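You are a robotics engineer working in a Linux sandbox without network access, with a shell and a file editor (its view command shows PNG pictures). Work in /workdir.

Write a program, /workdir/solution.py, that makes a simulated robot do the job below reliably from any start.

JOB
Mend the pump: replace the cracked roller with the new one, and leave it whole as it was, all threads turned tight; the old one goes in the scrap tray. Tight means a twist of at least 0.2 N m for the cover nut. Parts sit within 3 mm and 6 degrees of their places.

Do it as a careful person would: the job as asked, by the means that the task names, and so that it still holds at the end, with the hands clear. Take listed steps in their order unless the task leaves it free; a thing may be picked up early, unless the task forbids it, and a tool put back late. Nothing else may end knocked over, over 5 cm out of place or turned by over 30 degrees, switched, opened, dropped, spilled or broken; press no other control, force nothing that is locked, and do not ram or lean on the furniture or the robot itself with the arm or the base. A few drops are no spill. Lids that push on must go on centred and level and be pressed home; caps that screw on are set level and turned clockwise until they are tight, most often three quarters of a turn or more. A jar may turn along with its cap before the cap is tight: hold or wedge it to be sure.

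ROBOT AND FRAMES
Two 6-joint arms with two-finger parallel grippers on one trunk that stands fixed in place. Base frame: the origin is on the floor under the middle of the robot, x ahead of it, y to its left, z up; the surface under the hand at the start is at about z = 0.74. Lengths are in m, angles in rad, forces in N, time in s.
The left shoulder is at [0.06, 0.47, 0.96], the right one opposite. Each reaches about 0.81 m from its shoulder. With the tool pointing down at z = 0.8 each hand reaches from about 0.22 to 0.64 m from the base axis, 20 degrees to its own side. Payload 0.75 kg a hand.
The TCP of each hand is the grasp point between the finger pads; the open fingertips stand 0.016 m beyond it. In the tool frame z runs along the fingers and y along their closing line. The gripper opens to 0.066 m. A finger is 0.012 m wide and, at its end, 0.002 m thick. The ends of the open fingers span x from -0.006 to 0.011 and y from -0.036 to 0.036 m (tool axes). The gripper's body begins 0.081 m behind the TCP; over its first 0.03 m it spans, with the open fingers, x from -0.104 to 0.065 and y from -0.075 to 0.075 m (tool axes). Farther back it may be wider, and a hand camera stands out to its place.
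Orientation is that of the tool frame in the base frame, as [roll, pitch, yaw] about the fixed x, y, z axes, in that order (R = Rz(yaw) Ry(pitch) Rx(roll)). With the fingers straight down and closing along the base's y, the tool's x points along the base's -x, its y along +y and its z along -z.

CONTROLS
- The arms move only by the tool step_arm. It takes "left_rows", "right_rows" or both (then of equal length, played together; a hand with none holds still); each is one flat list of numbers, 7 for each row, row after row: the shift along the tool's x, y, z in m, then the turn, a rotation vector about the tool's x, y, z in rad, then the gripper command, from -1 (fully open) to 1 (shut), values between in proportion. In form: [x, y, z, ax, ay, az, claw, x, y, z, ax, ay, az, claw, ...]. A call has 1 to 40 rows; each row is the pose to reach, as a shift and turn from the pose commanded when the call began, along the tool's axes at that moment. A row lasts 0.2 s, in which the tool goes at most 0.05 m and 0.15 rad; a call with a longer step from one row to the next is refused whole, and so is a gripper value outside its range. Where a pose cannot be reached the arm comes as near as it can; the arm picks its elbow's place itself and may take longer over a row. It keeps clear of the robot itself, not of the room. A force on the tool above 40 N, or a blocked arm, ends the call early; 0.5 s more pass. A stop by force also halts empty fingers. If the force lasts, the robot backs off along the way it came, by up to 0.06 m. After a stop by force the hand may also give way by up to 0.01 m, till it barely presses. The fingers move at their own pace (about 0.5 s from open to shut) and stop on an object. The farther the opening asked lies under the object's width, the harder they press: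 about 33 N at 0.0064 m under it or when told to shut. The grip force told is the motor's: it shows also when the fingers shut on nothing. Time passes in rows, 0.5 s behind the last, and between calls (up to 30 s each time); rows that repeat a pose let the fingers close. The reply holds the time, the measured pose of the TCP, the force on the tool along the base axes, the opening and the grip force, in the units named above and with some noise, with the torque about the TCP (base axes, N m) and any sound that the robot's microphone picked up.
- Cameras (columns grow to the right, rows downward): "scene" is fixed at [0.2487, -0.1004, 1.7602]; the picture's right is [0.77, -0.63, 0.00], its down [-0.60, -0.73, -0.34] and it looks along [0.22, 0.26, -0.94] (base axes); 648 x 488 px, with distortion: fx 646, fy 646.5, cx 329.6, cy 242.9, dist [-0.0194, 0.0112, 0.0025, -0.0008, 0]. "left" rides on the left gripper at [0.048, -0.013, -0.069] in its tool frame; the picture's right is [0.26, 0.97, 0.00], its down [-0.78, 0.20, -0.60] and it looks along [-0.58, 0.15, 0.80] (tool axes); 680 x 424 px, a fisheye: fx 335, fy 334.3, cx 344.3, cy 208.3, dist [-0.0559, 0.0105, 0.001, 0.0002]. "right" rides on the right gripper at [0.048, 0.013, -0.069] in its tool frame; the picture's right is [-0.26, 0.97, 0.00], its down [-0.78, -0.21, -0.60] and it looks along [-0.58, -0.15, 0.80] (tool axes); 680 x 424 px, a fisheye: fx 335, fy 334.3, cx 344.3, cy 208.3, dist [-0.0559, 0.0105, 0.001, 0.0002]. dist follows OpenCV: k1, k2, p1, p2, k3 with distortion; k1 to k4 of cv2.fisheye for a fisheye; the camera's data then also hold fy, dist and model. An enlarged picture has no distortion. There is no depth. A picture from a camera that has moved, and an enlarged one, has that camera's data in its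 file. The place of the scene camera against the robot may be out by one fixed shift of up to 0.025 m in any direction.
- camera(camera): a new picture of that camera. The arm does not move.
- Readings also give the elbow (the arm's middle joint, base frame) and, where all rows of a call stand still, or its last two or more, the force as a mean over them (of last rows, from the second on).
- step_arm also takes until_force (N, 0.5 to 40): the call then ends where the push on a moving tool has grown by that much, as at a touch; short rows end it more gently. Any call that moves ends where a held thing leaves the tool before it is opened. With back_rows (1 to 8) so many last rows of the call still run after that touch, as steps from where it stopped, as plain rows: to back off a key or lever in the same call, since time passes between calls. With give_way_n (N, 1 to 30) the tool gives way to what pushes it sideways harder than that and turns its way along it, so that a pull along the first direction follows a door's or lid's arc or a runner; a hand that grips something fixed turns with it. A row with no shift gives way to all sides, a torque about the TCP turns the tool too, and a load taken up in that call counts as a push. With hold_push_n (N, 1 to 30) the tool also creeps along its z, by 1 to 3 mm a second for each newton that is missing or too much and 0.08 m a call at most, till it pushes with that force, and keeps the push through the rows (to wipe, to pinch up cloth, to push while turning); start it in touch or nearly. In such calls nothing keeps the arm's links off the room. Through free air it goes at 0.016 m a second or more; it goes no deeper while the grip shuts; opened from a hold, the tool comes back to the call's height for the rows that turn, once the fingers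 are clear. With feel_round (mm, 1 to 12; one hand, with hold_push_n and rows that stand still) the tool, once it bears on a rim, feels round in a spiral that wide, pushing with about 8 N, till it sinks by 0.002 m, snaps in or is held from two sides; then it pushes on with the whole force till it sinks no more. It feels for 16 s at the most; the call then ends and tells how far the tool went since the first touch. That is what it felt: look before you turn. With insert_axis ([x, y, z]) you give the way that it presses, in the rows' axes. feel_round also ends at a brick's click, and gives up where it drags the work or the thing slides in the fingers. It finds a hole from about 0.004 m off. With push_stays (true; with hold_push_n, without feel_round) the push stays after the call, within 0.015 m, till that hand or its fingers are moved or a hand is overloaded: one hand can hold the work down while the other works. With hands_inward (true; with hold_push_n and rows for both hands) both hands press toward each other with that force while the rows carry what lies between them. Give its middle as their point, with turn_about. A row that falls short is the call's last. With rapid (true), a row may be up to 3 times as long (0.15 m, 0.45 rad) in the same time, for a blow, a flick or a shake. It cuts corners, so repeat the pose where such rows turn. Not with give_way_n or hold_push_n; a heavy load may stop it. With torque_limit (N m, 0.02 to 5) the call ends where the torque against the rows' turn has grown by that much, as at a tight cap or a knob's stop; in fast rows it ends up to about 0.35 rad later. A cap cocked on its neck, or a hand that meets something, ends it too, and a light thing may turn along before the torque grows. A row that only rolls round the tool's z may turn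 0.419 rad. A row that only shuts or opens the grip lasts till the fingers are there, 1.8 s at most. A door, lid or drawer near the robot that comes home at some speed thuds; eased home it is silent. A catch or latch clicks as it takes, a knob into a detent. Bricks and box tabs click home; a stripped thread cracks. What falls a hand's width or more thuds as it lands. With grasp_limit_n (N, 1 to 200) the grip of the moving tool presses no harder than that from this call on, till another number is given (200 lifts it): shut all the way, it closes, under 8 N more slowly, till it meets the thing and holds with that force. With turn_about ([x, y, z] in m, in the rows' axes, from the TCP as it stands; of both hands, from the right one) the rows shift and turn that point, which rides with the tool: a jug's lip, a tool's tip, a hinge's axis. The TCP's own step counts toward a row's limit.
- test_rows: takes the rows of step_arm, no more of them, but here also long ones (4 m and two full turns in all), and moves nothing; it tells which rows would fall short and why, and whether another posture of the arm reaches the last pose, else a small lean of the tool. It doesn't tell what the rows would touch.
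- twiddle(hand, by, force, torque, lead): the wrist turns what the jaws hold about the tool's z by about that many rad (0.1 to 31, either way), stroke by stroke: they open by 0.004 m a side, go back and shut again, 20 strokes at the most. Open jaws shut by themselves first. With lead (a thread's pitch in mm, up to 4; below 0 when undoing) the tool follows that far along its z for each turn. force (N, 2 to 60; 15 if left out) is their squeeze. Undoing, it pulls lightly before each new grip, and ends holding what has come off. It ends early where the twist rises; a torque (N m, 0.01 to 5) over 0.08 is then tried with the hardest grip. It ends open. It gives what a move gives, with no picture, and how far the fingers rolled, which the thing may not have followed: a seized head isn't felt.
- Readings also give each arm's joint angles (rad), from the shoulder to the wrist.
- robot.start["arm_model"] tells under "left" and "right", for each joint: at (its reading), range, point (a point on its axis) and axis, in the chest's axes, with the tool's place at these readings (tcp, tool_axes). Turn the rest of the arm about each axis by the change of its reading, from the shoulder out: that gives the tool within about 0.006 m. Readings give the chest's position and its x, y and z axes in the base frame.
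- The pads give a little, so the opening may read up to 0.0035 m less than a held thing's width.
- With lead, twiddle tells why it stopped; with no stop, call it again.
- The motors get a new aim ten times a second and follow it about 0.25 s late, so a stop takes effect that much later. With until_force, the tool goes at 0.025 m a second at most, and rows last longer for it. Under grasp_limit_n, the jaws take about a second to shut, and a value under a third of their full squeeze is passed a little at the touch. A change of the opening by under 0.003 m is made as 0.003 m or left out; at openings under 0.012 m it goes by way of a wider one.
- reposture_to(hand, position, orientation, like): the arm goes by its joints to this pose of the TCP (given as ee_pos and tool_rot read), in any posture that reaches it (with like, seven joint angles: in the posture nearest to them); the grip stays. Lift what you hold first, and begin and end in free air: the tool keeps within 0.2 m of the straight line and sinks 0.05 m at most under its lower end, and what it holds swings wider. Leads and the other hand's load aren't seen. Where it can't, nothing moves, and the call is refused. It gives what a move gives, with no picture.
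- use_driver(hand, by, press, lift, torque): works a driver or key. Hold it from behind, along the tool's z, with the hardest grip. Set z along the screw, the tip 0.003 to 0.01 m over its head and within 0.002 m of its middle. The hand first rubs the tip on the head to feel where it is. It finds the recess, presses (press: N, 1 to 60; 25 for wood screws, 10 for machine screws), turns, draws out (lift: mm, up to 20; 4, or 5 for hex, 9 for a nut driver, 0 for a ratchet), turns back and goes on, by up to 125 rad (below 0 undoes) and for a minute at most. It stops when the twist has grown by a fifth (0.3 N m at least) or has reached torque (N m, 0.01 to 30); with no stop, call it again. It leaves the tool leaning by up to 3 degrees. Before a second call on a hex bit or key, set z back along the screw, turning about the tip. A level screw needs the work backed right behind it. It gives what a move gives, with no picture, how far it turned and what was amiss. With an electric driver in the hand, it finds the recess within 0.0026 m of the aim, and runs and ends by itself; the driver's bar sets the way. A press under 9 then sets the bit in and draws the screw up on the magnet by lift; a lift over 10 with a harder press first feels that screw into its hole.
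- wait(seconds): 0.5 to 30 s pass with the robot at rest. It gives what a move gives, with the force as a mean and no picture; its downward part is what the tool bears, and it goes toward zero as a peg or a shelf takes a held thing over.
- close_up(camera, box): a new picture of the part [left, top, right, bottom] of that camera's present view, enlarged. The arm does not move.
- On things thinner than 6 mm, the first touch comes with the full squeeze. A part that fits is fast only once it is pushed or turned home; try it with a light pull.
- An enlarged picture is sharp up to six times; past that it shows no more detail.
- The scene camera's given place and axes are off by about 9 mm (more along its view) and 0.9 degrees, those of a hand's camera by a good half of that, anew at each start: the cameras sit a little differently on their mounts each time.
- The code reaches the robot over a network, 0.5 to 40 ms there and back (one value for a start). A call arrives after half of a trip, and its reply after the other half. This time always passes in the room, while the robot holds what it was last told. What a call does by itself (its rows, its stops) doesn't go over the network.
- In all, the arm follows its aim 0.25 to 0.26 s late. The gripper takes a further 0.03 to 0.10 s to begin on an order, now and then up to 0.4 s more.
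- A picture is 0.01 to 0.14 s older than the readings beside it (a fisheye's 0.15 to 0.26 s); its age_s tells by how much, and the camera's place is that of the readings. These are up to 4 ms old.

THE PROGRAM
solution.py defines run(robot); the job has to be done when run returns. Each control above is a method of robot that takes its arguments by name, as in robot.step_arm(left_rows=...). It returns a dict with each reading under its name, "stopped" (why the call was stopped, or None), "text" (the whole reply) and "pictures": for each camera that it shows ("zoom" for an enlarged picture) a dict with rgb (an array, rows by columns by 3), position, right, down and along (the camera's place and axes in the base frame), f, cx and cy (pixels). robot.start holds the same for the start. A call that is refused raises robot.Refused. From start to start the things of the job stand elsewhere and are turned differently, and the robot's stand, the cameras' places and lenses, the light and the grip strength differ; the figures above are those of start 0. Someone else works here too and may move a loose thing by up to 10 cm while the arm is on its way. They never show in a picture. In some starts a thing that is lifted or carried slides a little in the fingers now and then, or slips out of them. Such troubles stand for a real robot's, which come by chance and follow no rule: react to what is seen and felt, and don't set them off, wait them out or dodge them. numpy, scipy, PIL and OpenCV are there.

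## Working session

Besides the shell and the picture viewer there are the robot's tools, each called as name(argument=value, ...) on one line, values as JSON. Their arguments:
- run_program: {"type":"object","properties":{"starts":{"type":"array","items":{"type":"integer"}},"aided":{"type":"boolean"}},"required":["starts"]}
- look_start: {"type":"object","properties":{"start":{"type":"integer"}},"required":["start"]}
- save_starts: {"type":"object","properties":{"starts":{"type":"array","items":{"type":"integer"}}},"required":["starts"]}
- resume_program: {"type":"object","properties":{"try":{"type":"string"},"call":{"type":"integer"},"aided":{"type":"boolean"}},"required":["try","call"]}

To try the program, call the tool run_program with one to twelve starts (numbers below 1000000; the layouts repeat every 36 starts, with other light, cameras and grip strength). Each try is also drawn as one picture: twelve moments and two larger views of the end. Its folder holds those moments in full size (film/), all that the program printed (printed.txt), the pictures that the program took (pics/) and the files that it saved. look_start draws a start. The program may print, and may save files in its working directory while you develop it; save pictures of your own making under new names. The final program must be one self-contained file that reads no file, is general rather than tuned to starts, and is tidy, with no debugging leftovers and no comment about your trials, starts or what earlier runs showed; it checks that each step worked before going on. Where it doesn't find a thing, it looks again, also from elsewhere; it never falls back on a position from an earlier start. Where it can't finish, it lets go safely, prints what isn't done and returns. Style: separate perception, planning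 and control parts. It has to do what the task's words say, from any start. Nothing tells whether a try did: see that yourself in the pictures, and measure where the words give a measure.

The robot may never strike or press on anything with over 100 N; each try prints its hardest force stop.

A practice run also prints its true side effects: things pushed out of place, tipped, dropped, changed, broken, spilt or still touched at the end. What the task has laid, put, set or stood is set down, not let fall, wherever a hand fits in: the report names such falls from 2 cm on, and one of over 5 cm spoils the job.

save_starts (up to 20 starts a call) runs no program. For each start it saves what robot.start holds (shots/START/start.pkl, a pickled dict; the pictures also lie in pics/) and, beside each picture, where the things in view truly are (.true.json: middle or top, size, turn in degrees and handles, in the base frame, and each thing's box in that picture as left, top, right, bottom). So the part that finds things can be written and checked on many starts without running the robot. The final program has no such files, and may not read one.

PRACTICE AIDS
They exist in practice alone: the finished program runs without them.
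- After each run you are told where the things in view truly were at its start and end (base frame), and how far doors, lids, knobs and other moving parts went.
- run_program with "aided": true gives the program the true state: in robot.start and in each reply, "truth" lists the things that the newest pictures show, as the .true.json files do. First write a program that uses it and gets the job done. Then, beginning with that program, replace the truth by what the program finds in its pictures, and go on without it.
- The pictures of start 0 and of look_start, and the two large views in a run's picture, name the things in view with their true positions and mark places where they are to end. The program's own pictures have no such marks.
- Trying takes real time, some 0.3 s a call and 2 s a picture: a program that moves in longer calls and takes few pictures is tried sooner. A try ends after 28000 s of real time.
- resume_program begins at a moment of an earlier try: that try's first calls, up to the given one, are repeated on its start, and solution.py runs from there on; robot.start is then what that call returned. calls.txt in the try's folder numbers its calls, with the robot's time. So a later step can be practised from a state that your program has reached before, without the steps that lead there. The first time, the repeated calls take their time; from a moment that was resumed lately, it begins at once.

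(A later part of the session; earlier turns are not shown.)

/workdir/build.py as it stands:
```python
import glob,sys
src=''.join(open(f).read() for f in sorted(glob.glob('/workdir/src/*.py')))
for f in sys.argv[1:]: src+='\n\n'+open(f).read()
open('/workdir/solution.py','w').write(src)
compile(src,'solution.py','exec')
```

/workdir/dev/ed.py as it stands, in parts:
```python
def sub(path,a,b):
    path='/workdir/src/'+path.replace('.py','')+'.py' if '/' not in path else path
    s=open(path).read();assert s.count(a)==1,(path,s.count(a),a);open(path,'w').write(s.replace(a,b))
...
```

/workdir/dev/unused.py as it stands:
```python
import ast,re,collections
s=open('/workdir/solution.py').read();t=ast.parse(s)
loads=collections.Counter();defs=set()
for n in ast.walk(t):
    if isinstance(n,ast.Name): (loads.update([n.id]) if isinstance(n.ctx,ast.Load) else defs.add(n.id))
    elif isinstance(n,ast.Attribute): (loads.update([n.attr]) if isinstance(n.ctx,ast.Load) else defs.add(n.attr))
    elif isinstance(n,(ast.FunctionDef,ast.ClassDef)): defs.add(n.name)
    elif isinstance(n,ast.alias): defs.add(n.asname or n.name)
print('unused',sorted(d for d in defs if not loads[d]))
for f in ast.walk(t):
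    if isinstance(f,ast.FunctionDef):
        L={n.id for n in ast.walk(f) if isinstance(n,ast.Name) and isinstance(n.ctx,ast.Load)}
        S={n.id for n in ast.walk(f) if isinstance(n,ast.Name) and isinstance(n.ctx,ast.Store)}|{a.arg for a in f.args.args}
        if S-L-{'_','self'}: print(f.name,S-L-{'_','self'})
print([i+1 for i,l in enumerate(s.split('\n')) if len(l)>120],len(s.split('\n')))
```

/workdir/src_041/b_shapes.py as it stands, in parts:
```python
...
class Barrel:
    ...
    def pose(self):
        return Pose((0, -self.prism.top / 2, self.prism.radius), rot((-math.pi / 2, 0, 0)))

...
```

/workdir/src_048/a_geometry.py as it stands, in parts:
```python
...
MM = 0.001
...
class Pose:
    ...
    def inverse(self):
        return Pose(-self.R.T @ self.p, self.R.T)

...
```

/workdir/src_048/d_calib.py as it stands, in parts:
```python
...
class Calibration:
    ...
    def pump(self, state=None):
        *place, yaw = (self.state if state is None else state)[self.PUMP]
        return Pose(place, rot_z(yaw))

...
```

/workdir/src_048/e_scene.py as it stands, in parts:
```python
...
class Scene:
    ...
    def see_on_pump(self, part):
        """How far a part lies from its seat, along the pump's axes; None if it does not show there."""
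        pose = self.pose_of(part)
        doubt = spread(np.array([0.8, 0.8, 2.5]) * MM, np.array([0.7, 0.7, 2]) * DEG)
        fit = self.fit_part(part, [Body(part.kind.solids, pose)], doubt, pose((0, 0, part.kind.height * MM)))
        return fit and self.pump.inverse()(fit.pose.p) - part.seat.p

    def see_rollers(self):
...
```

View /workdir/m.png

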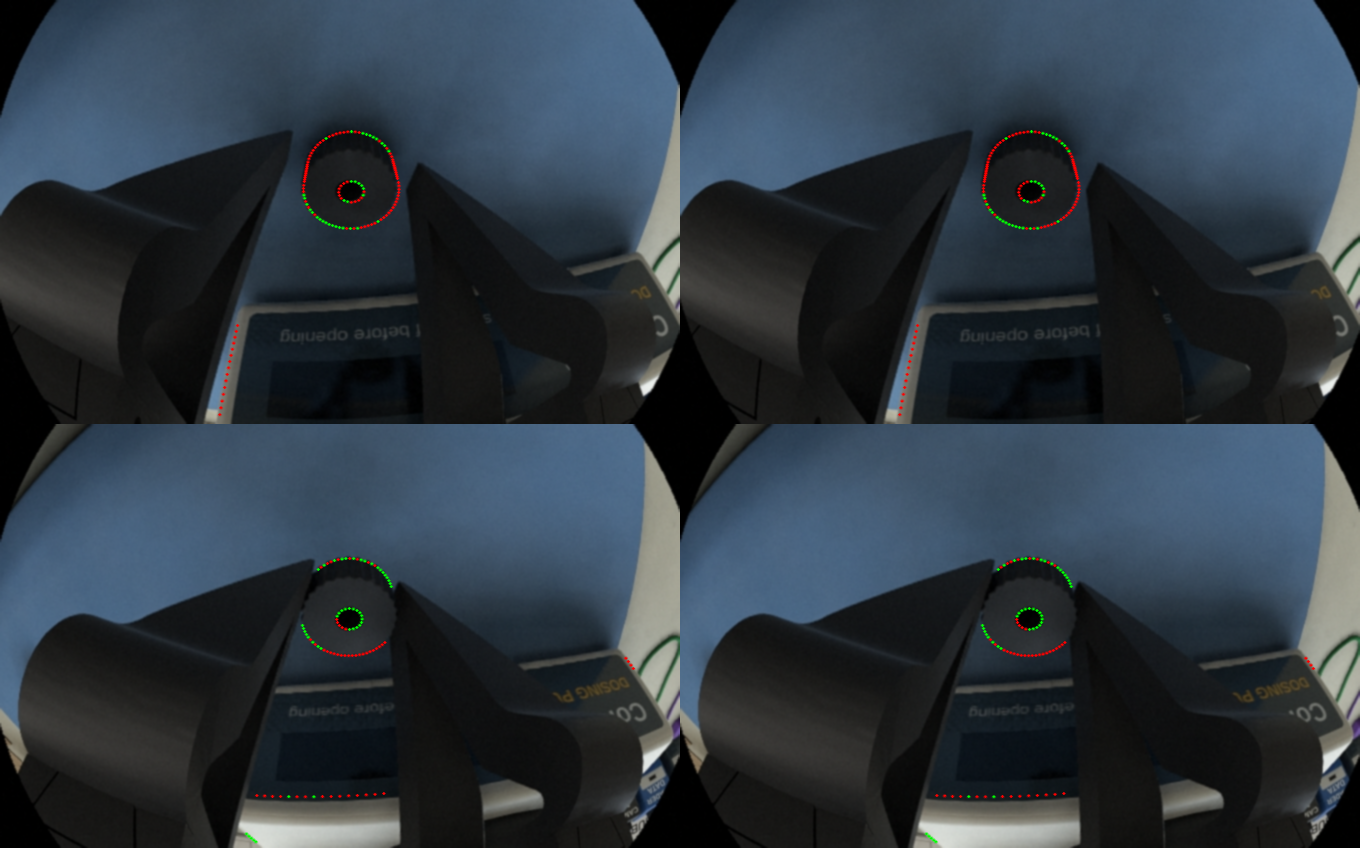

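```bash
cd /workdir/dev; cat > e1.py <<'E'
from ed import *
sub('e_scene','''        return fit and self.pump.inverse()(fit.pose.p) - part.seat.p
''','''        offset = fit and self.pump.inverse()(fit.pose.p) - part.seat.p
        return offset if fit and offset[2] > -5 * MM else None
''')
E
python3 e1.py; cd ..; cat src/b_shapes.py; grep -h "offset_from_seat" runs/04[6-8]*/log.txt | sed 's/.*\[//; s/\].*//' | awk '{print $3}' | sort -n | head -20 | tr '\n' ' '
```

```text
# ============================================================================ shapes of the things

COLOURS = {
    "board": (65, 100, 135), "white": (200, 197, 182), "dark": (62, 62, 62), "black": (42, 42, 42),
    "red": (150, 55, 50), "steel": (140, 148, 152), "roller": (172, 172, 166), "brown": (100, 72, 48),
    "yellow": (170, 135, 15), "tube": (170, 160, 130), "hole": (25, 25, 25), "unknown": (0, 0, 0),
    "glass": (0, 0, 0),
}
MATERIALS = list(COLOURS)
PALETTE = np.array([COLOURS[name] for name in MATERIALS], float)


@dataclass(frozen=True)
class Prism:
    """An upright prism with round corners (a cylinder where half is zero), in mm."""
    colour: str
    radius: float
    bottom: float
    top: float
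    at: tuple = (0.0, 0.0)
    half: tuple = (0.0, 0.0)
    fillet: float = 0.0
    bore: float = 0.0
    weight: float = 1.0
    spacing: float = 2.0

    @property
    def middle(self):
        return (self.top + self.bottom) / 2

    def moved(self, x, y, z):
        return replace(self, at=(self.at[0] + x, self.at[1] + y), bottom=self.bottom + z, top=self.top + z)

    def distance(self, points):
        """How far points lie outside the cross-section."""
        x, y = (np.abs(points[:, k] - self.at[k]) - self.half[k] for k in (0, 1))
        return np.hypot(np.maximum(x, 0), np.maximum(y, 0)) + np.minimum(np.maximum(x, y), 0) - self.radius

    def skin(self):
        flat = self.outline(self.radius)[0]
        return np.vstack([np.column_stack([flat, np.full(len(flat), z)]) for z in (self.bottom, self.top)])

    def outline(self, radius):
        """Points round the cross-section, and their outward normals."""
        a, b = self.half
        count = max(5, int(self.radius * math.pi / 2 / self.spacing))
        points, normals = [], []
        for k, corner in enumerate(np.array([(a, b), (-a, b), (-a, -b), (a, -b)])):
            angles = (k + (np.arange(count) + 0.5) / count) * math.pi / 2
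            arc = np.column_stack([np.cos(angles), np.sin(angles)])
            points.append(corner + radius * arc)
            normals.append(arc)
            side = np.round([-math.sin(k * math.pi / 2), math.cos(k * math.pi / 2)])
            steps = np.arange(self.spacing / 2, 2 * (b if k % 2 else a), self.spacing)
            points.append(corner + radius * side + np.outer(steps, [-side[1], side[0]]))
            normals.append(np.tile(side, (len(steps), 1)))
        return np.vstack(points) + self.at, np.vstack(normals)

    def edges(self, eye):
        """The outer contour as seen from eye: points and outward normals."""
        points, normals = [], []
        flat, out = self.outline(self.radius - self.fillet)
        for level, sign in ((self.top - self.fillet, 1), (self.bottom + self.fillet, -1)):
            across = np.sum((eye[:2] - flat) * out, axis=1)
            along = sign * (eye[2] - level)
            spread = np.arccos(np.clip(self.fillet / np.hypot(across, along), -1, 1))
            for side in (1, -1):
                phi = wrap(np.arctan2(along, across) + side * spread)
                ok = (phi >= 0) & (phi <= math.pi / 2)
                n = np.column_stack([out[ok] * np.cos(phi[ok])[:, None], sign * np.sin(phi[ok])])
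                points.append(np.column_stack([flat[ok], np.full(ok.sum(), level)]) + self.fillet * n)
                normals.append(n)
        levels = np.arange(self.bottom + self.fillet + 0.75, self.top - self.fillet - 0.5, self.spacing)
        for signs in np.array([(1, 1), (-1, 1), (-1, -1), (1, -1)]):
            centre = signs * self.half + self.at
            to_eye = eye[:2] - centre
            if norm(to_eye) > self.radius:
                for side in (1, -1):
                    phi = math.atan2(to_eye[1], to_eye[0]) + side * math.acos(self.radius / norm(to_eye))
                    n = np.array([math.cos(phi), math.sin(phi), 0.0])
                    if np.all(n[:2] * signs >= 0):
                        points.append(np.append(centre, 0) + self.radius * n + np.outer(levels, UP))
                        normals.append(np.tile(n, (len(levels), 1)))
        return np.vstack(points), np.vstack(normals)

    def hit(self, eye, rays):
        """How far along each ray it is first met (inf if never)."""
        start = eye - (*self.at, self.middle)
        size = np.array([self.half[0] + self.radius, self.half[1] + self.radius, (self.top - self.bottom) / 2])
        size = size - 0.15 * self.fillet
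        safe = np.where(np.abs(rays) < 1e-9, 1e-9, rays)
        first, second = (-size - start) / safe, (size - start) / safe
        enter, leave = np.minimum(first, second).max(axis=1), np.maximum(first, second).min(axis=1)
        if self.half == (0.0, 0.0):
            a = np.sum(safe[:, :2] ** 2, axis=1)
            middle = -(safe[:, :2] @ start[:2]) / a
            gap = start[:2] @ start[:2] / a - middle ** 2
            width = np.sqrt(np.maximum(self.radius ** 2 / a - gap, 0))
            enter, leave = np.maximum(enter, middle - width), np.minimum(leave, middle + width)
            width = np.sqrt(np.maximum(self.bore ** 2 / a - gap, 0))
            enter = np.where(np.abs(enter - middle) < width, middle + width, enter)
        return np.where((enter < leave) & (enter > 0), enter, np.inf)


@dataclass(frozen=True)
class Barrel:
    """An upright cylinder, moved by pose (in mm)."""
    prism: Prism
    pose: Pose

    @property
    def colour(self):
        return self.prism.colour

    @property
    def weight(self):
        return self.prism.weight

    def edges(self, eye):
        points, normals = self.prism.edges(self.pose.inverse()(eye))
        return self.pose(points), normals @ self.pose.R.T

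    def hit(self, eye, rays):
        return self.prism.hit(self.pose.inverse()(eye), rays @ self.pose.R)


class Hull:
    """A convex solid, in mm, that only hides things."""
    colour, weight = "unknown", 0.0

    def __init__(self, corners):
        self.corners = np.array(corners, float)
        self.planes = np.unique(ConvexHull(corners).equations.round(6), axis=0)

    def skin(self):
        return np.linspace(self.corners[:, None], self.corners, 12).reshape(-1, 3)

    def hit(self, eye, rays):
        slope = rays @ self.planes[:, :3].T
        slope = np.where(np.abs(slope) < 1e-9, 1e-9, slope)
        t = -(self.planes[:, :3] @ eye + self.planes[:, 3]) / slope
        enter = np.where(slope < 0, t, -np.inf).max(axis=1)
        leave = np.where(slope > 0, t, np.inf).min(axis=1)
        return np.where((enter < leave) & (leave > 0), np.maximum(enter, 0), np.inf)


@dataclass(frozen=True)
class Ridge:
    """A straight contour, in mm, with the solid on the side away from outward."""
    start: tuple
    end: tuple
    outward: tuple
    colour: str = "black"
    weight: float = 1.0
    spacing: float = 0.7

    def edges(self, eye):
        start, end = np.array(self.start, float), np.array(self.end, float)
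        points = np.linspace(start, end, max(6, int(norm(end - start) / self.spacing)))[1:-1]
        n = unit(np.cross(end - start, eye - points))
        return points, n * np.sign(n @ self.outward)[:, None]

    def hit(self, eye, rays):
        return np.full(len(rays), np.inf)


@dataclass(frozen=True)
class Rim:
    """A level circle, in mm, that is lighter (shade 1) or darker (shade -1) inside than outside."""
    radius: float
    level: float
    shade: int
    at: tuple = (0.0, 0.0)
    near_side_only: bool = False
    colour: str = "hole"
    weight: float = 0.45

    def moved(self, x, y, z):
        return replace(self, at=(self.at[0] + x, self.at[1] + y), level=self.level + z)

    def edges(self, eye):
        out = circle(1.0, int(6 * self.radius))
        points = np.column_stack([self.radius * out + self.at, np.full(len(out), self.level)])
        out = np.column_stack([out, np.zeros(len(out))])
        n = unit(np.cross(np.cross(UP, out), eye - points))
        n *= np.sign(np.sum(n * out, axis=1))[:, None]
        shown = (np.sum(unit(eye - points) * out, axis=1) > 0.1) | (not self.near_side_only)
        return points[shown], n[shown]

    def hit(self, eye, rays):
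        return np.full(len(rays), np.inf)


@dataclass
class Body:
    """Solids that move together; the pose is in m."""
    solids: list
    pose: Pose = field(default_factory=Pose)


@dataclass(frozen=True)
class Probe:
    """Points, in mm, that show a tint (sign 1) or do not (sign -1) at one of some heights."""
    tint: str
    sign: int
    heights: tuple
    points: np.ndarray


@dataclass(frozen=True, eq=False)
class Kind:
    """What a thing looks like and how it is held. Its origin is the middle of its foot; sizes in mm.

    heading is the side of it on which the hand's camera is to be; fallen holds its kinds when it
    lies on its side and when it stands on its head.
    """
    solids: list
    probes: list
    symmetry: float = 0.0
    width: float = 0.0
    grip_level: float = 0.0
    heading: float = 270 * DEG
    fallen: tuple = ()

    @property
    def flat_sided(self):
        return self.symmetry == math.pi

    @property
    def prisms(self):
        return [solid for solid in self.solids if isinstance(solid, Prism)]

    @property
    def radius(self):
        return max(norm(np.abs(solid.at) + solid.half) + solid.radius for solid in self.prisms)

    @property
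    def height(self):
        return max(solid.top for solid in self.prisms)


def mirrored(*points):
    return np.array([(sx * x, sy * y) for x, y in points for sx in (1, -1) for sy in (1, -1)], float)


def surround(tint, level, points):
    """A light thing shows only against the board; others show against any tint but their own."""
    return Probe("board", 1, (level,), points) if tint == "light" else Probe(tint, -1, (level,), points)


def disc_probes(tint, inner, outer, top):
    return [Probe(tint, 1, (top,), np.vstack([circle(radius, 12) for radius in inner])),
            surround(tint, top, circle(outer, 16))]


def lying_kind(prisms, tint, width):
    """A round thing that lies on the first of its prisms, with its top along y."""
    r, half = prisms[0].radius, (prisms[0].top - prisms[0].bottom) / 2
    laid = Pose((0, -prisms[0].middle, r), rot((-math.pi / 2, 0, 0)))
    return Kind([Prism("glass", 1, 0, 2 * r, half=(r - 1, half - 1), weight=0), *(Barrel(p, laid) for p in prisms)],
                [Probe(tint, 1, (r + 2,), mirrored(*((x, y * half) for x in (2, 6) for y in (0.2, 0.75)))),
                 surround(tint, r, mirrored((3, half + 10), (12, half + 9), (r + 7, 4), (r + 7, half)))],
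                symmetry=math.pi, width=width, grip_level=r + 9)


def roller_kind(colour, tint):
    body = Prism(colour, 11, 0, 30, spacing=1)
    return Kind([body, Rim(4.3, 30, -1), Rim(11, 30, 1, near_side_only=True)], disc_probes(tint, (7.5,), 16, 30),
                width=21, grip_level=34, fallen=(lying_kind([body], tint, 21),))


def nut_kind():
    knurl, collar = Prism("black", 12.72, 4.6, 15.3, spacing=1), Prism("black", 8, 0, 4.6, weight=0)
    flipped = Kind([knurl.moved(0, 0, -4.6), collar.moved(0, 0, 10.7), Rim(3.35, 15.3, -1)],
                   disc_probes("dark", (8,), 18, 11), width=24, grip_level=19.5)
    lying = lying_kind([knurl, replace(collar, weight=1, spacing=1)], "dark", 24)
    return Kind([knurl, collar, Rim(3.35, 15.3, -1)], disc_probes("dark", (8,), 18, 15), width=24, grip_level=22.5,
                heading=math.pi, fallen=(lying, flipped))


def cap_kind():
    body = Prism("red", 11.9, 0, 16.2, fillet=1.5, spacing=1)
    flipped = Kind([body, Rim(4.4, 15.2, -1)], disc_probes("red", (8,), 17, 16), width=23, grip_level=19)
    return Kind([body], disc_probes("red", (3, 8), 17, 16), width=23, grip_level=19,
                fallen=(lying_kind([body], "red", 23), flipped))


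STUD_X, STUD_TOP, PIN_TOP, SHAFT_TOP = 82.0, 112.0, 119.0, 143.0
BOX_TOP, BOARD_THICKNESS = 75.0, 10.0
PINS = circle(25.0, 3, 270 * DEG)

DRIVE = Kind(
    [Prism("white", 6, 3, BOX_TOP, half=(99, 64), fillet=6, spacing=3), Prism("dark", 52.9, 75, 94.8, bore=42),
     Prism("dark", 0.01, 0, 15, at=(0, -70), half=(103, 1.5), weight=0),
     Ridge((-94, -70.3, 64.5), (94, -70.3, 64.5), (0, 0, 1), "dark", weight=0.3, spacing=3),
     Prism("tube", 41, 75, 88, bore=36.5, weight=0), Prism("steel", 36, 75, 82, weight=0),
     Prism("steel", 4, 82, SHAFT_TOP, weight=0),
     *(solid for side in (1, -1) for solid in (
         Prism("dark", 0.01, 75, 94, at=(side * 62, 0), half=(12, 7.87)),
         Prism("dark", 11.9, 75, 94.8, at=(side * STUD_X, 0)),
         Prism("steel", 3, 95, STUD_TOP, at=(side * STUD_X, 0), weight=0),
         Prism("tube", 3, 82, 88, at=(side * 39, 54), half=(0, 20), weight=0)))],
    [Probe("light", 1, (75,), mirrored((92, 57), (92, 35), (65, 57), (70, 40), (30, 60))),
     Probe("dark", 1, (95,), np.vstack([mirrored((82, 5), (66, 0)), circle(48, 12)])),
     Probe("board", 1, (0, 75), mirrored((118, 20), (118, 60), (95, 83), (55, 83), (20, 83)))],
    symmetry=math.pi)
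NUT, CAP = nut_kind(), cap_kind()
PLATE = Kind([Prism("steel", 33, 0, 4, spacing=1.5), Prism("steel", 11, 4, 21, weight=0), Rim(4.7, 21, -1),
              *(Rim(4, 4, -1, tuple(pin)) for pin in PINS)],
             disc_probes("light", (17, 28), 39, 4), symmetry=120 * DEG, width=21, grip_level=23)
COVER = Kind([Prism("black", 3.1, 61.2, 79.2, half=(16.76, 3.83), fillet=3.1, spacing=1),
              Prism("glass", 47, 5, 61, weight=0),
              *(Prism("glass", 53 - abs(x) / 2, 0, 5, at=(x, 0), weight=0) for x in (-82, -55, -28, 0, 28, 55, 82))],
             [Probe("dark", 1, (78,), mirrored((3, 3), (9, 3), (15, 3))),
              Probe("dark", -1, (61, 79), mirrored((26, 3), (5, 13), (16, 13)))],
             symmetry=math.pi, width=13, grip_level=83, heading=math.pi)
ROLLER = roller_kind("roller", "light")
CRACKED_ROLLER = roller_kind("brown", "brown")
TRAY = Kind([Prism("yellow", 8, 0, 26, half=(42, 32))],
            [Probe("yellow", 1, (4, 26), mirrored((44, 12), (44, 32), (25, 34), (8, 34), (20, 20))),
             Probe("yellow", -1, (0, 26), mirrored((57, 12), (57, 32), (38, 47), (12, 47)))],
            symmetry=math.pi)
TRAY_FLOOR = 4.0


def finger_ridges(opening):
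    """The contours of the two fingertips, in the tool frame."""
    y = opening / MM / 2 - 0.07
    return [ridge for s in (1, -1) for ridge in (
        Ridge((8.24, s * y, 16), (-0.69, s * y, 16), (0, -s, 1)),
        Ridge((-1.55, s * (y + 0.1), 15), (-9.76, s * (y + 2.3), -8), (-1, -s, 0)),
        Ridge((8.94, s * (y + 2.33), 15), (12.34, s * (y + 9.59), -2), (1, s * 0.2, 1)))]


def finger_hulls(opening, margin=0.8):
    """The room that the two fingers take up, in the tool frame."""
    y, m = opening / MM / 2, margin
    tip = [(x, dy, 16 + m) for x in (-1.2 - m, 8.7 + m) for dy in (-m, 2 + m)]
    waist = [(x, dy, -32) for x in (-19 - m, 18.4 + m) for dy in (4.5 - m, 22.7 + m)]
    root = [(x, dy, z) for x in (-28, 32) for dy in (6, 32) for z in (-38, -75)]
    return [Hull([(x, s * (y + dy), z) for x, dy, z in corners])
            for s in (1, -1) for corners in (tip + waist, waist + root)]


@cache
def hand_points(opening):
    """Points on the fingers, the gripper's body, its camera and the wrist, in the tool frame (m)."""
    depths, points = (0, 25, 45, 55, 70), []
    for depth in range(0, 81, 8):
        near, far, thick = (np.interp(depth, depths, sizes) for sizes in (
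            (9, 14, 18, 23, 28), (-1, -10, -19.5, -23, -28), (2, 13, 22, 25.5, 27)))
        points += [(x, s * (opening / MM / 2 + y), 16 - depth) for x in np.linspace(far, near, 5)
                   for y in (0.096 * depth, thick) for s in (1, -1)]
    for xs, half_width, z in (((-32, 32), 75, -72), ((40, 65), 24, -61),
                              *(((-106, -40), 28, z) for z in (-92, -115, -140))):
        ys = np.linspace(-half_width, half_width, half_width // 6)
        points += [(x, y, z) for x in np.linspace(*xs, 6) for y in ys]
    points += [(*xy, z) for xy in circle(55, 10) for z in (-130, -165, -200, -235)]
    return np.array(points) * MM
-29.6 -29.2 -29.2 -29.1 -29. -0.3 -0.3 -0.3 -0.3 -0.2 -0.2 -0.2 -0.2 -0.2 -0.2 -0.2 -0.2 -0.2 -0.2 -0.1 
```

```bash
cd /workdir; cat src/c_search.py; cat src/c_fit.py
```

```text
# ============================================================================ perception: searching the bench by colour

CELL = 3 * MM
GRID = np.stack(np.meshgrid(np.arange(0.12, 0.78, CELL), np.arange(-0.36, 0.66, CELL), indexing="ij"), axis=-1)
BOARD_COLOUR = np.array([85.0, 115.0, 145.0])


def cell_points(height):
    return np.dstack([GRID, np.full(GRID.shape[:2], height)])


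def mean_over(layer, offsets):
    """For each cell of the grid, the mean of a layer at these offsets from it."""
    cells = np.round(offsets / CELL).astype(int)
    half, (rows, columns) = np.abs(cells).max(), layer.shape
    padded = np.pad(layer, half)
    return sum(padded[i:i + rows, j:j + columns] for i, j in cells + half) / len(cells)


def tints(view):
    """How much each pixel belongs to each class of colour, with the blue board as the white balance."""
    rgb = view.smooth + 3
    bluish = (rgb[..., 2] - rgb[..., 0] > 0.11 * rgb.sum(axis=2)) & (rgb.sum(axis=2) > 150)
    if bluish.sum() > 2000:
        rgb = rgb * (BOARD_COLOUR / np.percentile(rgb[bluish], 60, axis=0)).astype(np.float32)
    light = rgb.sum(axis=2) / BOARD_COLOUR.sum()
    r, g, b = np.moveaxis(rgb / rgb.sum(axis=2, keepdims=True), 2, 0)
    board = ramp(b - r, 0.09, 0.12) * ramp(light, 0.25, 0.35)
    grey = ramp(np.abs(b - r), 0.14, 0.09)
    yellow = ramp(g - b, 0.14, 0.2) * ramp(r - g, -0.02, 0.02)
    return {"board": board,
            "light": grey * ramp(light, 0.72, 0.95),
            "dark": ramp(light, 0.8, 0.62) * (1 - board) * ramp(r - b, 0.2, 0.1),
            "red": ramp(r - g, 0.17, 0.24),
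            "brown": ramp(r - b, 0.1, 0.17) * ramp(r - g, 0.24, 0.17) * ramp(r - g, 0.02, 0.05) * (1 - yellow),
            "yellow": yellow}


def open_pixels(view, hiders, level):
    """The part of a picture that the lens shows and that no solid of these bodies above the level hides."""
    columns, rows = np.meshgrid(np.arange(view.size[0]), np.arange(view.size[1]))
    seen = np.hypot(columns - view.centre[0], rows - view.centre[1]) < 0.92 * view.focal[0] * FISHEYE_RIM
    hidden = np.zeros(seen.shape, np.uint8)
    for body in hiders:
        for solid in body.solids:
            if isinstance(solid, (Prism, Hull)):
                skin = body.pose(solid.skin() * MM)
                pixels = view.project(skin)
                pixels = pixels[np.abs(pixels).max(axis=1) < 2000].astype(np.int32)
                if len(pixels) and skin[:, 2].max() > level + 3 * MM:
                    cv2.fillConvexPoly(hidden, cv2.convexHull(pixels), 1)
    return seen & (cv2.dilate(hidden, np.ones((5, 5), np.uint8)) == 0)


class Chart:
    """The tints of one view laid out on the bench's grid: 1 for yes, -1 for no, 0 where hidden."""

    def __init__(self, view, level, hiders):
        self.view, self.level, self.pixels = view, level, {}
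        seen = open_pixels(view, hiders, level)
        self.votes = {name: ((2 * tint - 1) * seen).astype(np.float32) for name, tint in tints(view).items()}

    def layer(self, tint, height):
        if height not in self.pixels:
            pixels = self.view.project(cell_points(self.level + height * MM))
            self.pixels[height] = np.clip(pixels, -10, 5000).astype(np.float32)
        return cv2.remap(self.votes[tint], self.pixels[height], None, cv2.INTER_LINEAR)

    def vote(self, tint, points):
        pixels = np.clip(self.view.project(points), -10, 5000).astype(np.float32)
        return float(cv2.remap(self.votes[tint], pixels[None], None, cv2.INTER_LINEAR).mean())

    def match(self, kind, bonus=0.0, count=1):
        """The best places for a thing of this kind, as (score, pose); bonus is added to the map of scores.

        The tint of its first probe has to show.
        """
        layers = [np.max([probe.sign * self.layer(probe.tint, z) for z in probe.heights], axis=0)
                  for probe in kind.probes]
        yaws = np.arange(0, math.pi, CELL * 2 / (kind.radius * MM)) if kind.flat_sided else [0.0]
        scores = np.zeros((len(yaws), *GRID.shape[:2]), np.float32)
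        for score, yaw in zip(scores, yaws):
            own, *others = (mean_over(layer, probe.points @ rot_z(yaw)[:2, :2].T * MM)
                            for probe, layer in zip(kind.probes, layers))
            score[:] = np.minimum((own + sum(others)) / len(layers), own > 0.1)
        best, found = scores.max(axis=0), []
        ranking = cv2.GaussianBlur(best, (0, 0), 0.8) + bonus
        for _ in range(count):
            i, j = np.unravel_index(ranking.argmax(), ranking.shape)
            found.append((float(best[i, j]), Pose([*GRID[i, j], self.level], rot_z(yaws[scores[:, i, j].argmax()]))))
            ranking = ranking - 9 * (np.linalg.norm(GRID - GRID[i, j], axis=2) < 20 * MM)
        return found


# ============================================================================ perception: pictures and contours

PIXEL_MIDDLE, PLAIN_FOCAL = 0.5, 335
FISHEYE_RIM = 58 * DEG


class View:
    """One picture of a hand camera, plain or enlarged, with the camera's pose (x right, y down, z ahead)."""

    def __init__(self, picture, pose=None):
        self.smooth = cv2.GaussianBlur(np.asarray(picture["rgb"], np.float32), (0, 0), 0.8)
        self.pose = pose or camera_pose(picture)
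        self.focal = np.array([picture["f"], picture.get("fy", picture["f"])], float)
        self.centre = np.array([picture["cx"], picture["cy"]], float) - PIXEL_MIDDLE
        self.fisheye = list(picture["dist"]) if picture.get("model") == "fisheye" else None
        self.size = np.array(self.smooth.shape[1::-1])

    def project(self, points):
        """Pixels of points; far outside the picture for those that the lens cannot see."""
        local = (np.asarray(points, float) - self.pose.p) @ self.pose.R
        xy = local[..., :2] / np.maximum(local[..., 2:], 1e-6)
        if self.fisheye:
            r = np.maximum(np.linalg.norm(xy, axis=-1, keepdims=True), 1e-9)
            theta = np.arctan(r)
            xy = xy / r * theta * np.polyval([*self.fisheye[3::-1], 1], theta ** 2)
            xy = np.where(theta > FISHEYE_RIM, 1e3, xy)
        return xy * self.focal + self.centre

    def inside(self, pixels, margin=2):
        return np.all((pixels >= margin) & (pixels <= self.size - 1 - margin), axis=-1)

    def colours(self, pixels):
        """Colours at a 2-D array of pixels."""
        grid = np.clip(pixels, -10, 5000).astype(np.float32)
        return cv2.remap(self.smooth, grid[..., 0], grid[..., 1], cv2.INTER_LINEAR, borderMode=cv2.BORDER_REPLICATE)


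def camera_pose(picture):
    axes = np.column_stack([picture["right"], picture["down"], picture["along"]])
    return Pose(picture["position"], rot(rotvec(axes)))


def cast(bodies, eye, rays, skip=None):
    """Distance to the first solid along each ray, and its material.

    skip is (body, numbers): for each ray, the one solid of that body that it passes through.
    """
    depth, material = np.full(len(rays), np.inf), np.zeros(len(rays), int)
    for body in bodies:
        start, local = body.pose.inverse()(eye) / MM, rays @ body.pose.R
        for number, solid in enumerate(body.solids):
            if solid.colour == "glass":
                continue
            t = solid.hit(start, local) * MM
            nearer = t < depth
            if skip is not None and body is skip[0]:
                nearer &= skip[1] != number
            depth[nearer], material[nearer] = t[nearer], MATERIALS.index(solid.colour)
    return depth, material


@dataclass
class Contour:
    """Visible contour points of a body (in its frame) and the step in colour expected across each."""
    points: np.ndarray
    normals: np.ndarray
    step: np.ndarray
    weight: np.ndarray

    def __getitem__(self, chosen):
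        return Contour(*(values[chosen] for values in vars(self).values()))

    def __len__(self):
        return len(self.points)


def visible_contour(body, others, view):
    eye = view.pose.p
    local_eye = body.pose.inverse()(eye) / MM
    pieces = [(k, s, *s.edges(local_eye)) for k, s in enumerate(body.solids) if s.weight]
    points, normals = (np.concatenate([piece[i] for piece in pieces]) for i in (2, 3))
    number, own, weight, shade = np.vstack([
        np.tile([k, MATERIALS.index(s.colour), s.weight, getattr(s, "shade", 0)], (len(p), 1))
        for k, s, p, _ in pieces]).T
    number, own, points = number.astype(int), own.astype(int), points * MM
    probes = body.pose(points + 0.4 * MM * normals) - eye
    depth, behind = cast([body, *others], eye, unit(probes), (body, number))
    step = np.where(shade[:, None], shade[:, None] * PALETTE[MATERIALS.index("white")], PALETTE[own] - PALETTE[behind])
    strength = np.linalg.norm(step, axis=1)
    on_board = (behind == 0) & (PALETTE[own].sum(axis=1) > 250)
    step[on_board] -= 0.7 * step[on_board].mean(axis=1, keepdims=True)
    keep = (depth > np.linalg.norm(probes, axis=1) - 1.5 * MM) & (strength > 55)
    keep &= ((behind != MATERIALS.index("unknown")) | (shade != 0)) & view.inside(view.project(body.pose(points)), 4)
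    return Contour(points, normals, unit(step), weight)[keep]


def image_frame(contour, pose, view):
    """Pixels of the contour points and their outward normals in the picture."""
    points = pose(contour.points)
    along = np.cross(contour.normals @ pose.R.T, unit(points - view.pose.p))
    pixels = view.project(points)
    tangent = unit(view.project(points + 1e-5 * along) - pixels)
    normal = np.column_stack([tangent[:, 1], -tangent[:, 0]])
    outward = view.project(pose(contour.points + 1e-5 * contour.normals)) - pixels
    return pixels, normal * np.sign(np.sum(normal * outward, axis=1))[:, None]


def edge_responses(contour, pixels, normals, view, reach):
    """For each point, how well the picture steps as expected, from reach pixels inside to reach outside."""
    offsets = np.arange(-reach - 1, reach + 1.01, 0.5)
    spots = pixels[:, None] + offsets[:, None] * normals[:, None]
    tangents = (normals[:, ::-1] * (1, -1))[:, None]
    colours = sum(view.colours(spots + side * tangents) for side in (-1.2, 0, 1.2)) / 3
    profile = np.einsum("nkc,nc->nk", colours, contour.step)
    slope = (profile[:, :-2] - profile[:, 2:]) * view.inside(spots[:, 1:-1], 1)
    return offsets[1:-1], slope / (colours.mean(axis=(1, 2))[:, None] + 25)


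def find_edges(contour, pixels, normals, view, reach):
    """Offsets in pixels to the best edge near each point, and how far each can be trusted (0 to 1)."""
    offsets, response = edge_responses(contour, pixels, normals, view, reach)
    middle = response[:, 1:-1]
    peaks = (middle >= response[:, :-2]) & (middle > response[:, 2:]) & (middle > 0)
    score = np.where(peaks, np.sqrt(np.maximum(middle, 0)) * np.exp(-0.5 * (offsets[1:-1] / reach) ** 2), 0)
    rows, best = np.arange(len(pixels)), score.argmax(axis=1) + 1
    before, peak, after = (response[rows, best + i] for i in (-1, 0, 1))
    fine = 0.25 * (before - after) / np.minimum(before - 2 * peak + after, -1e-9)
    trust = np.clip((peak - 0.012) / 0.05, 0, 1) * (score.max(axis=1) > 0)
    return offsets[best] + np.clip(fine, -0.25, 0.25), trust


@dataclass
class Fit:
    """A fitted pose with its uncertainty (shift, turn), and the share and count of contour points found.

    merit is the number of points that show plainly, less that of the others.
    """
    pose: Pose
    share: float
    count: int
    merit: float
    change: np.ndarray
    covariance: np.ndarray

    def surprise(self, doubt):
        """How unlikely the change is for this doubt: the square of so many standard deviations."""
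        return float(self.change @ np.linalg.solve(doubt, self.change))


def fit_body(body, others, view, doubt, pivot, reaches):
    """Move a body till its contour lies on the edges in the view.

    doubt is the covariance of its given pose at the pivot; reaches are the search ranges of the
    rounds, in pixels of a hand camera's plain picture.
    """
    stiffness = np.linalg.inv(doubt)
    change, result = np.zeros(6), Fit(body.pose, 0.0, 0, 0.0, np.zeros(6), doubt)
    for reach in reaches:
        moved = Body(body.solids, nudged(body.pose, change, pivot))
        contour = visible_contour(moved, others, view)
        if len(contour) < 5:
            break
        scale = max(1.0, view.focal[0] / PLAIN_FOCAL) ** (1.0 if reach > 3 else 0.5)
        pixels, normals = image_frame(contour, moved.pose, view)
        offsets, trust = find_edges(contour, pixels, normals, view, math.ceil(reach * scale))
        slopes = [np.sum((view.project(nudged(body.pose, change + d, pivot)(contour.points)) - pixels) * normals, 1)
                  for d in np.eye(6) * 1e-5]
        slopes = np.column_stack(slopes) / 1e-5
        trust = trust * (np.abs(slopes).max(axis=1) < 1e6)
        slopes, offsets, weight = slopes / scale, offsets / scale, contour.weight
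        step, noise = np.zeros(6), max(1.0, reach / 4)
        for width in np.geomspace(reach, max(0.5, reach / 6), 8):
            w = trust * weight / (1 + ((offsets - slopes @ step) / width) ** 2) ** 2 / noise ** 2
            information = slopes.T @ (slopes * w[:, None]) + stiffness
            step = np.linalg.solve(information, slopes.T @ (w * offsets) - stiffness @ change)
        change = change + step
        good = (np.abs(offsets - slopes @ step) * weight < 1.0) & (trust > 0.1)
        result = Fit(nudged(body.pose, change, pivot), float(np.average(good, weights=weight)), int(good.sum()),
                     float(np.sum(2 * good * trust - 1)), change, np.linalg.inv(information))
    return result
```

```bash
cd /workdir; python3 build.py; python3 dev/unused.py; python3 build.py dev/wrap.py
```

```text
unused ['_', '__call__', '__getitem__', '__init__', '__len__', '__matmul__', '__post_init__']
hit {'eye'}
hit {'eye'}
[] 2167
```

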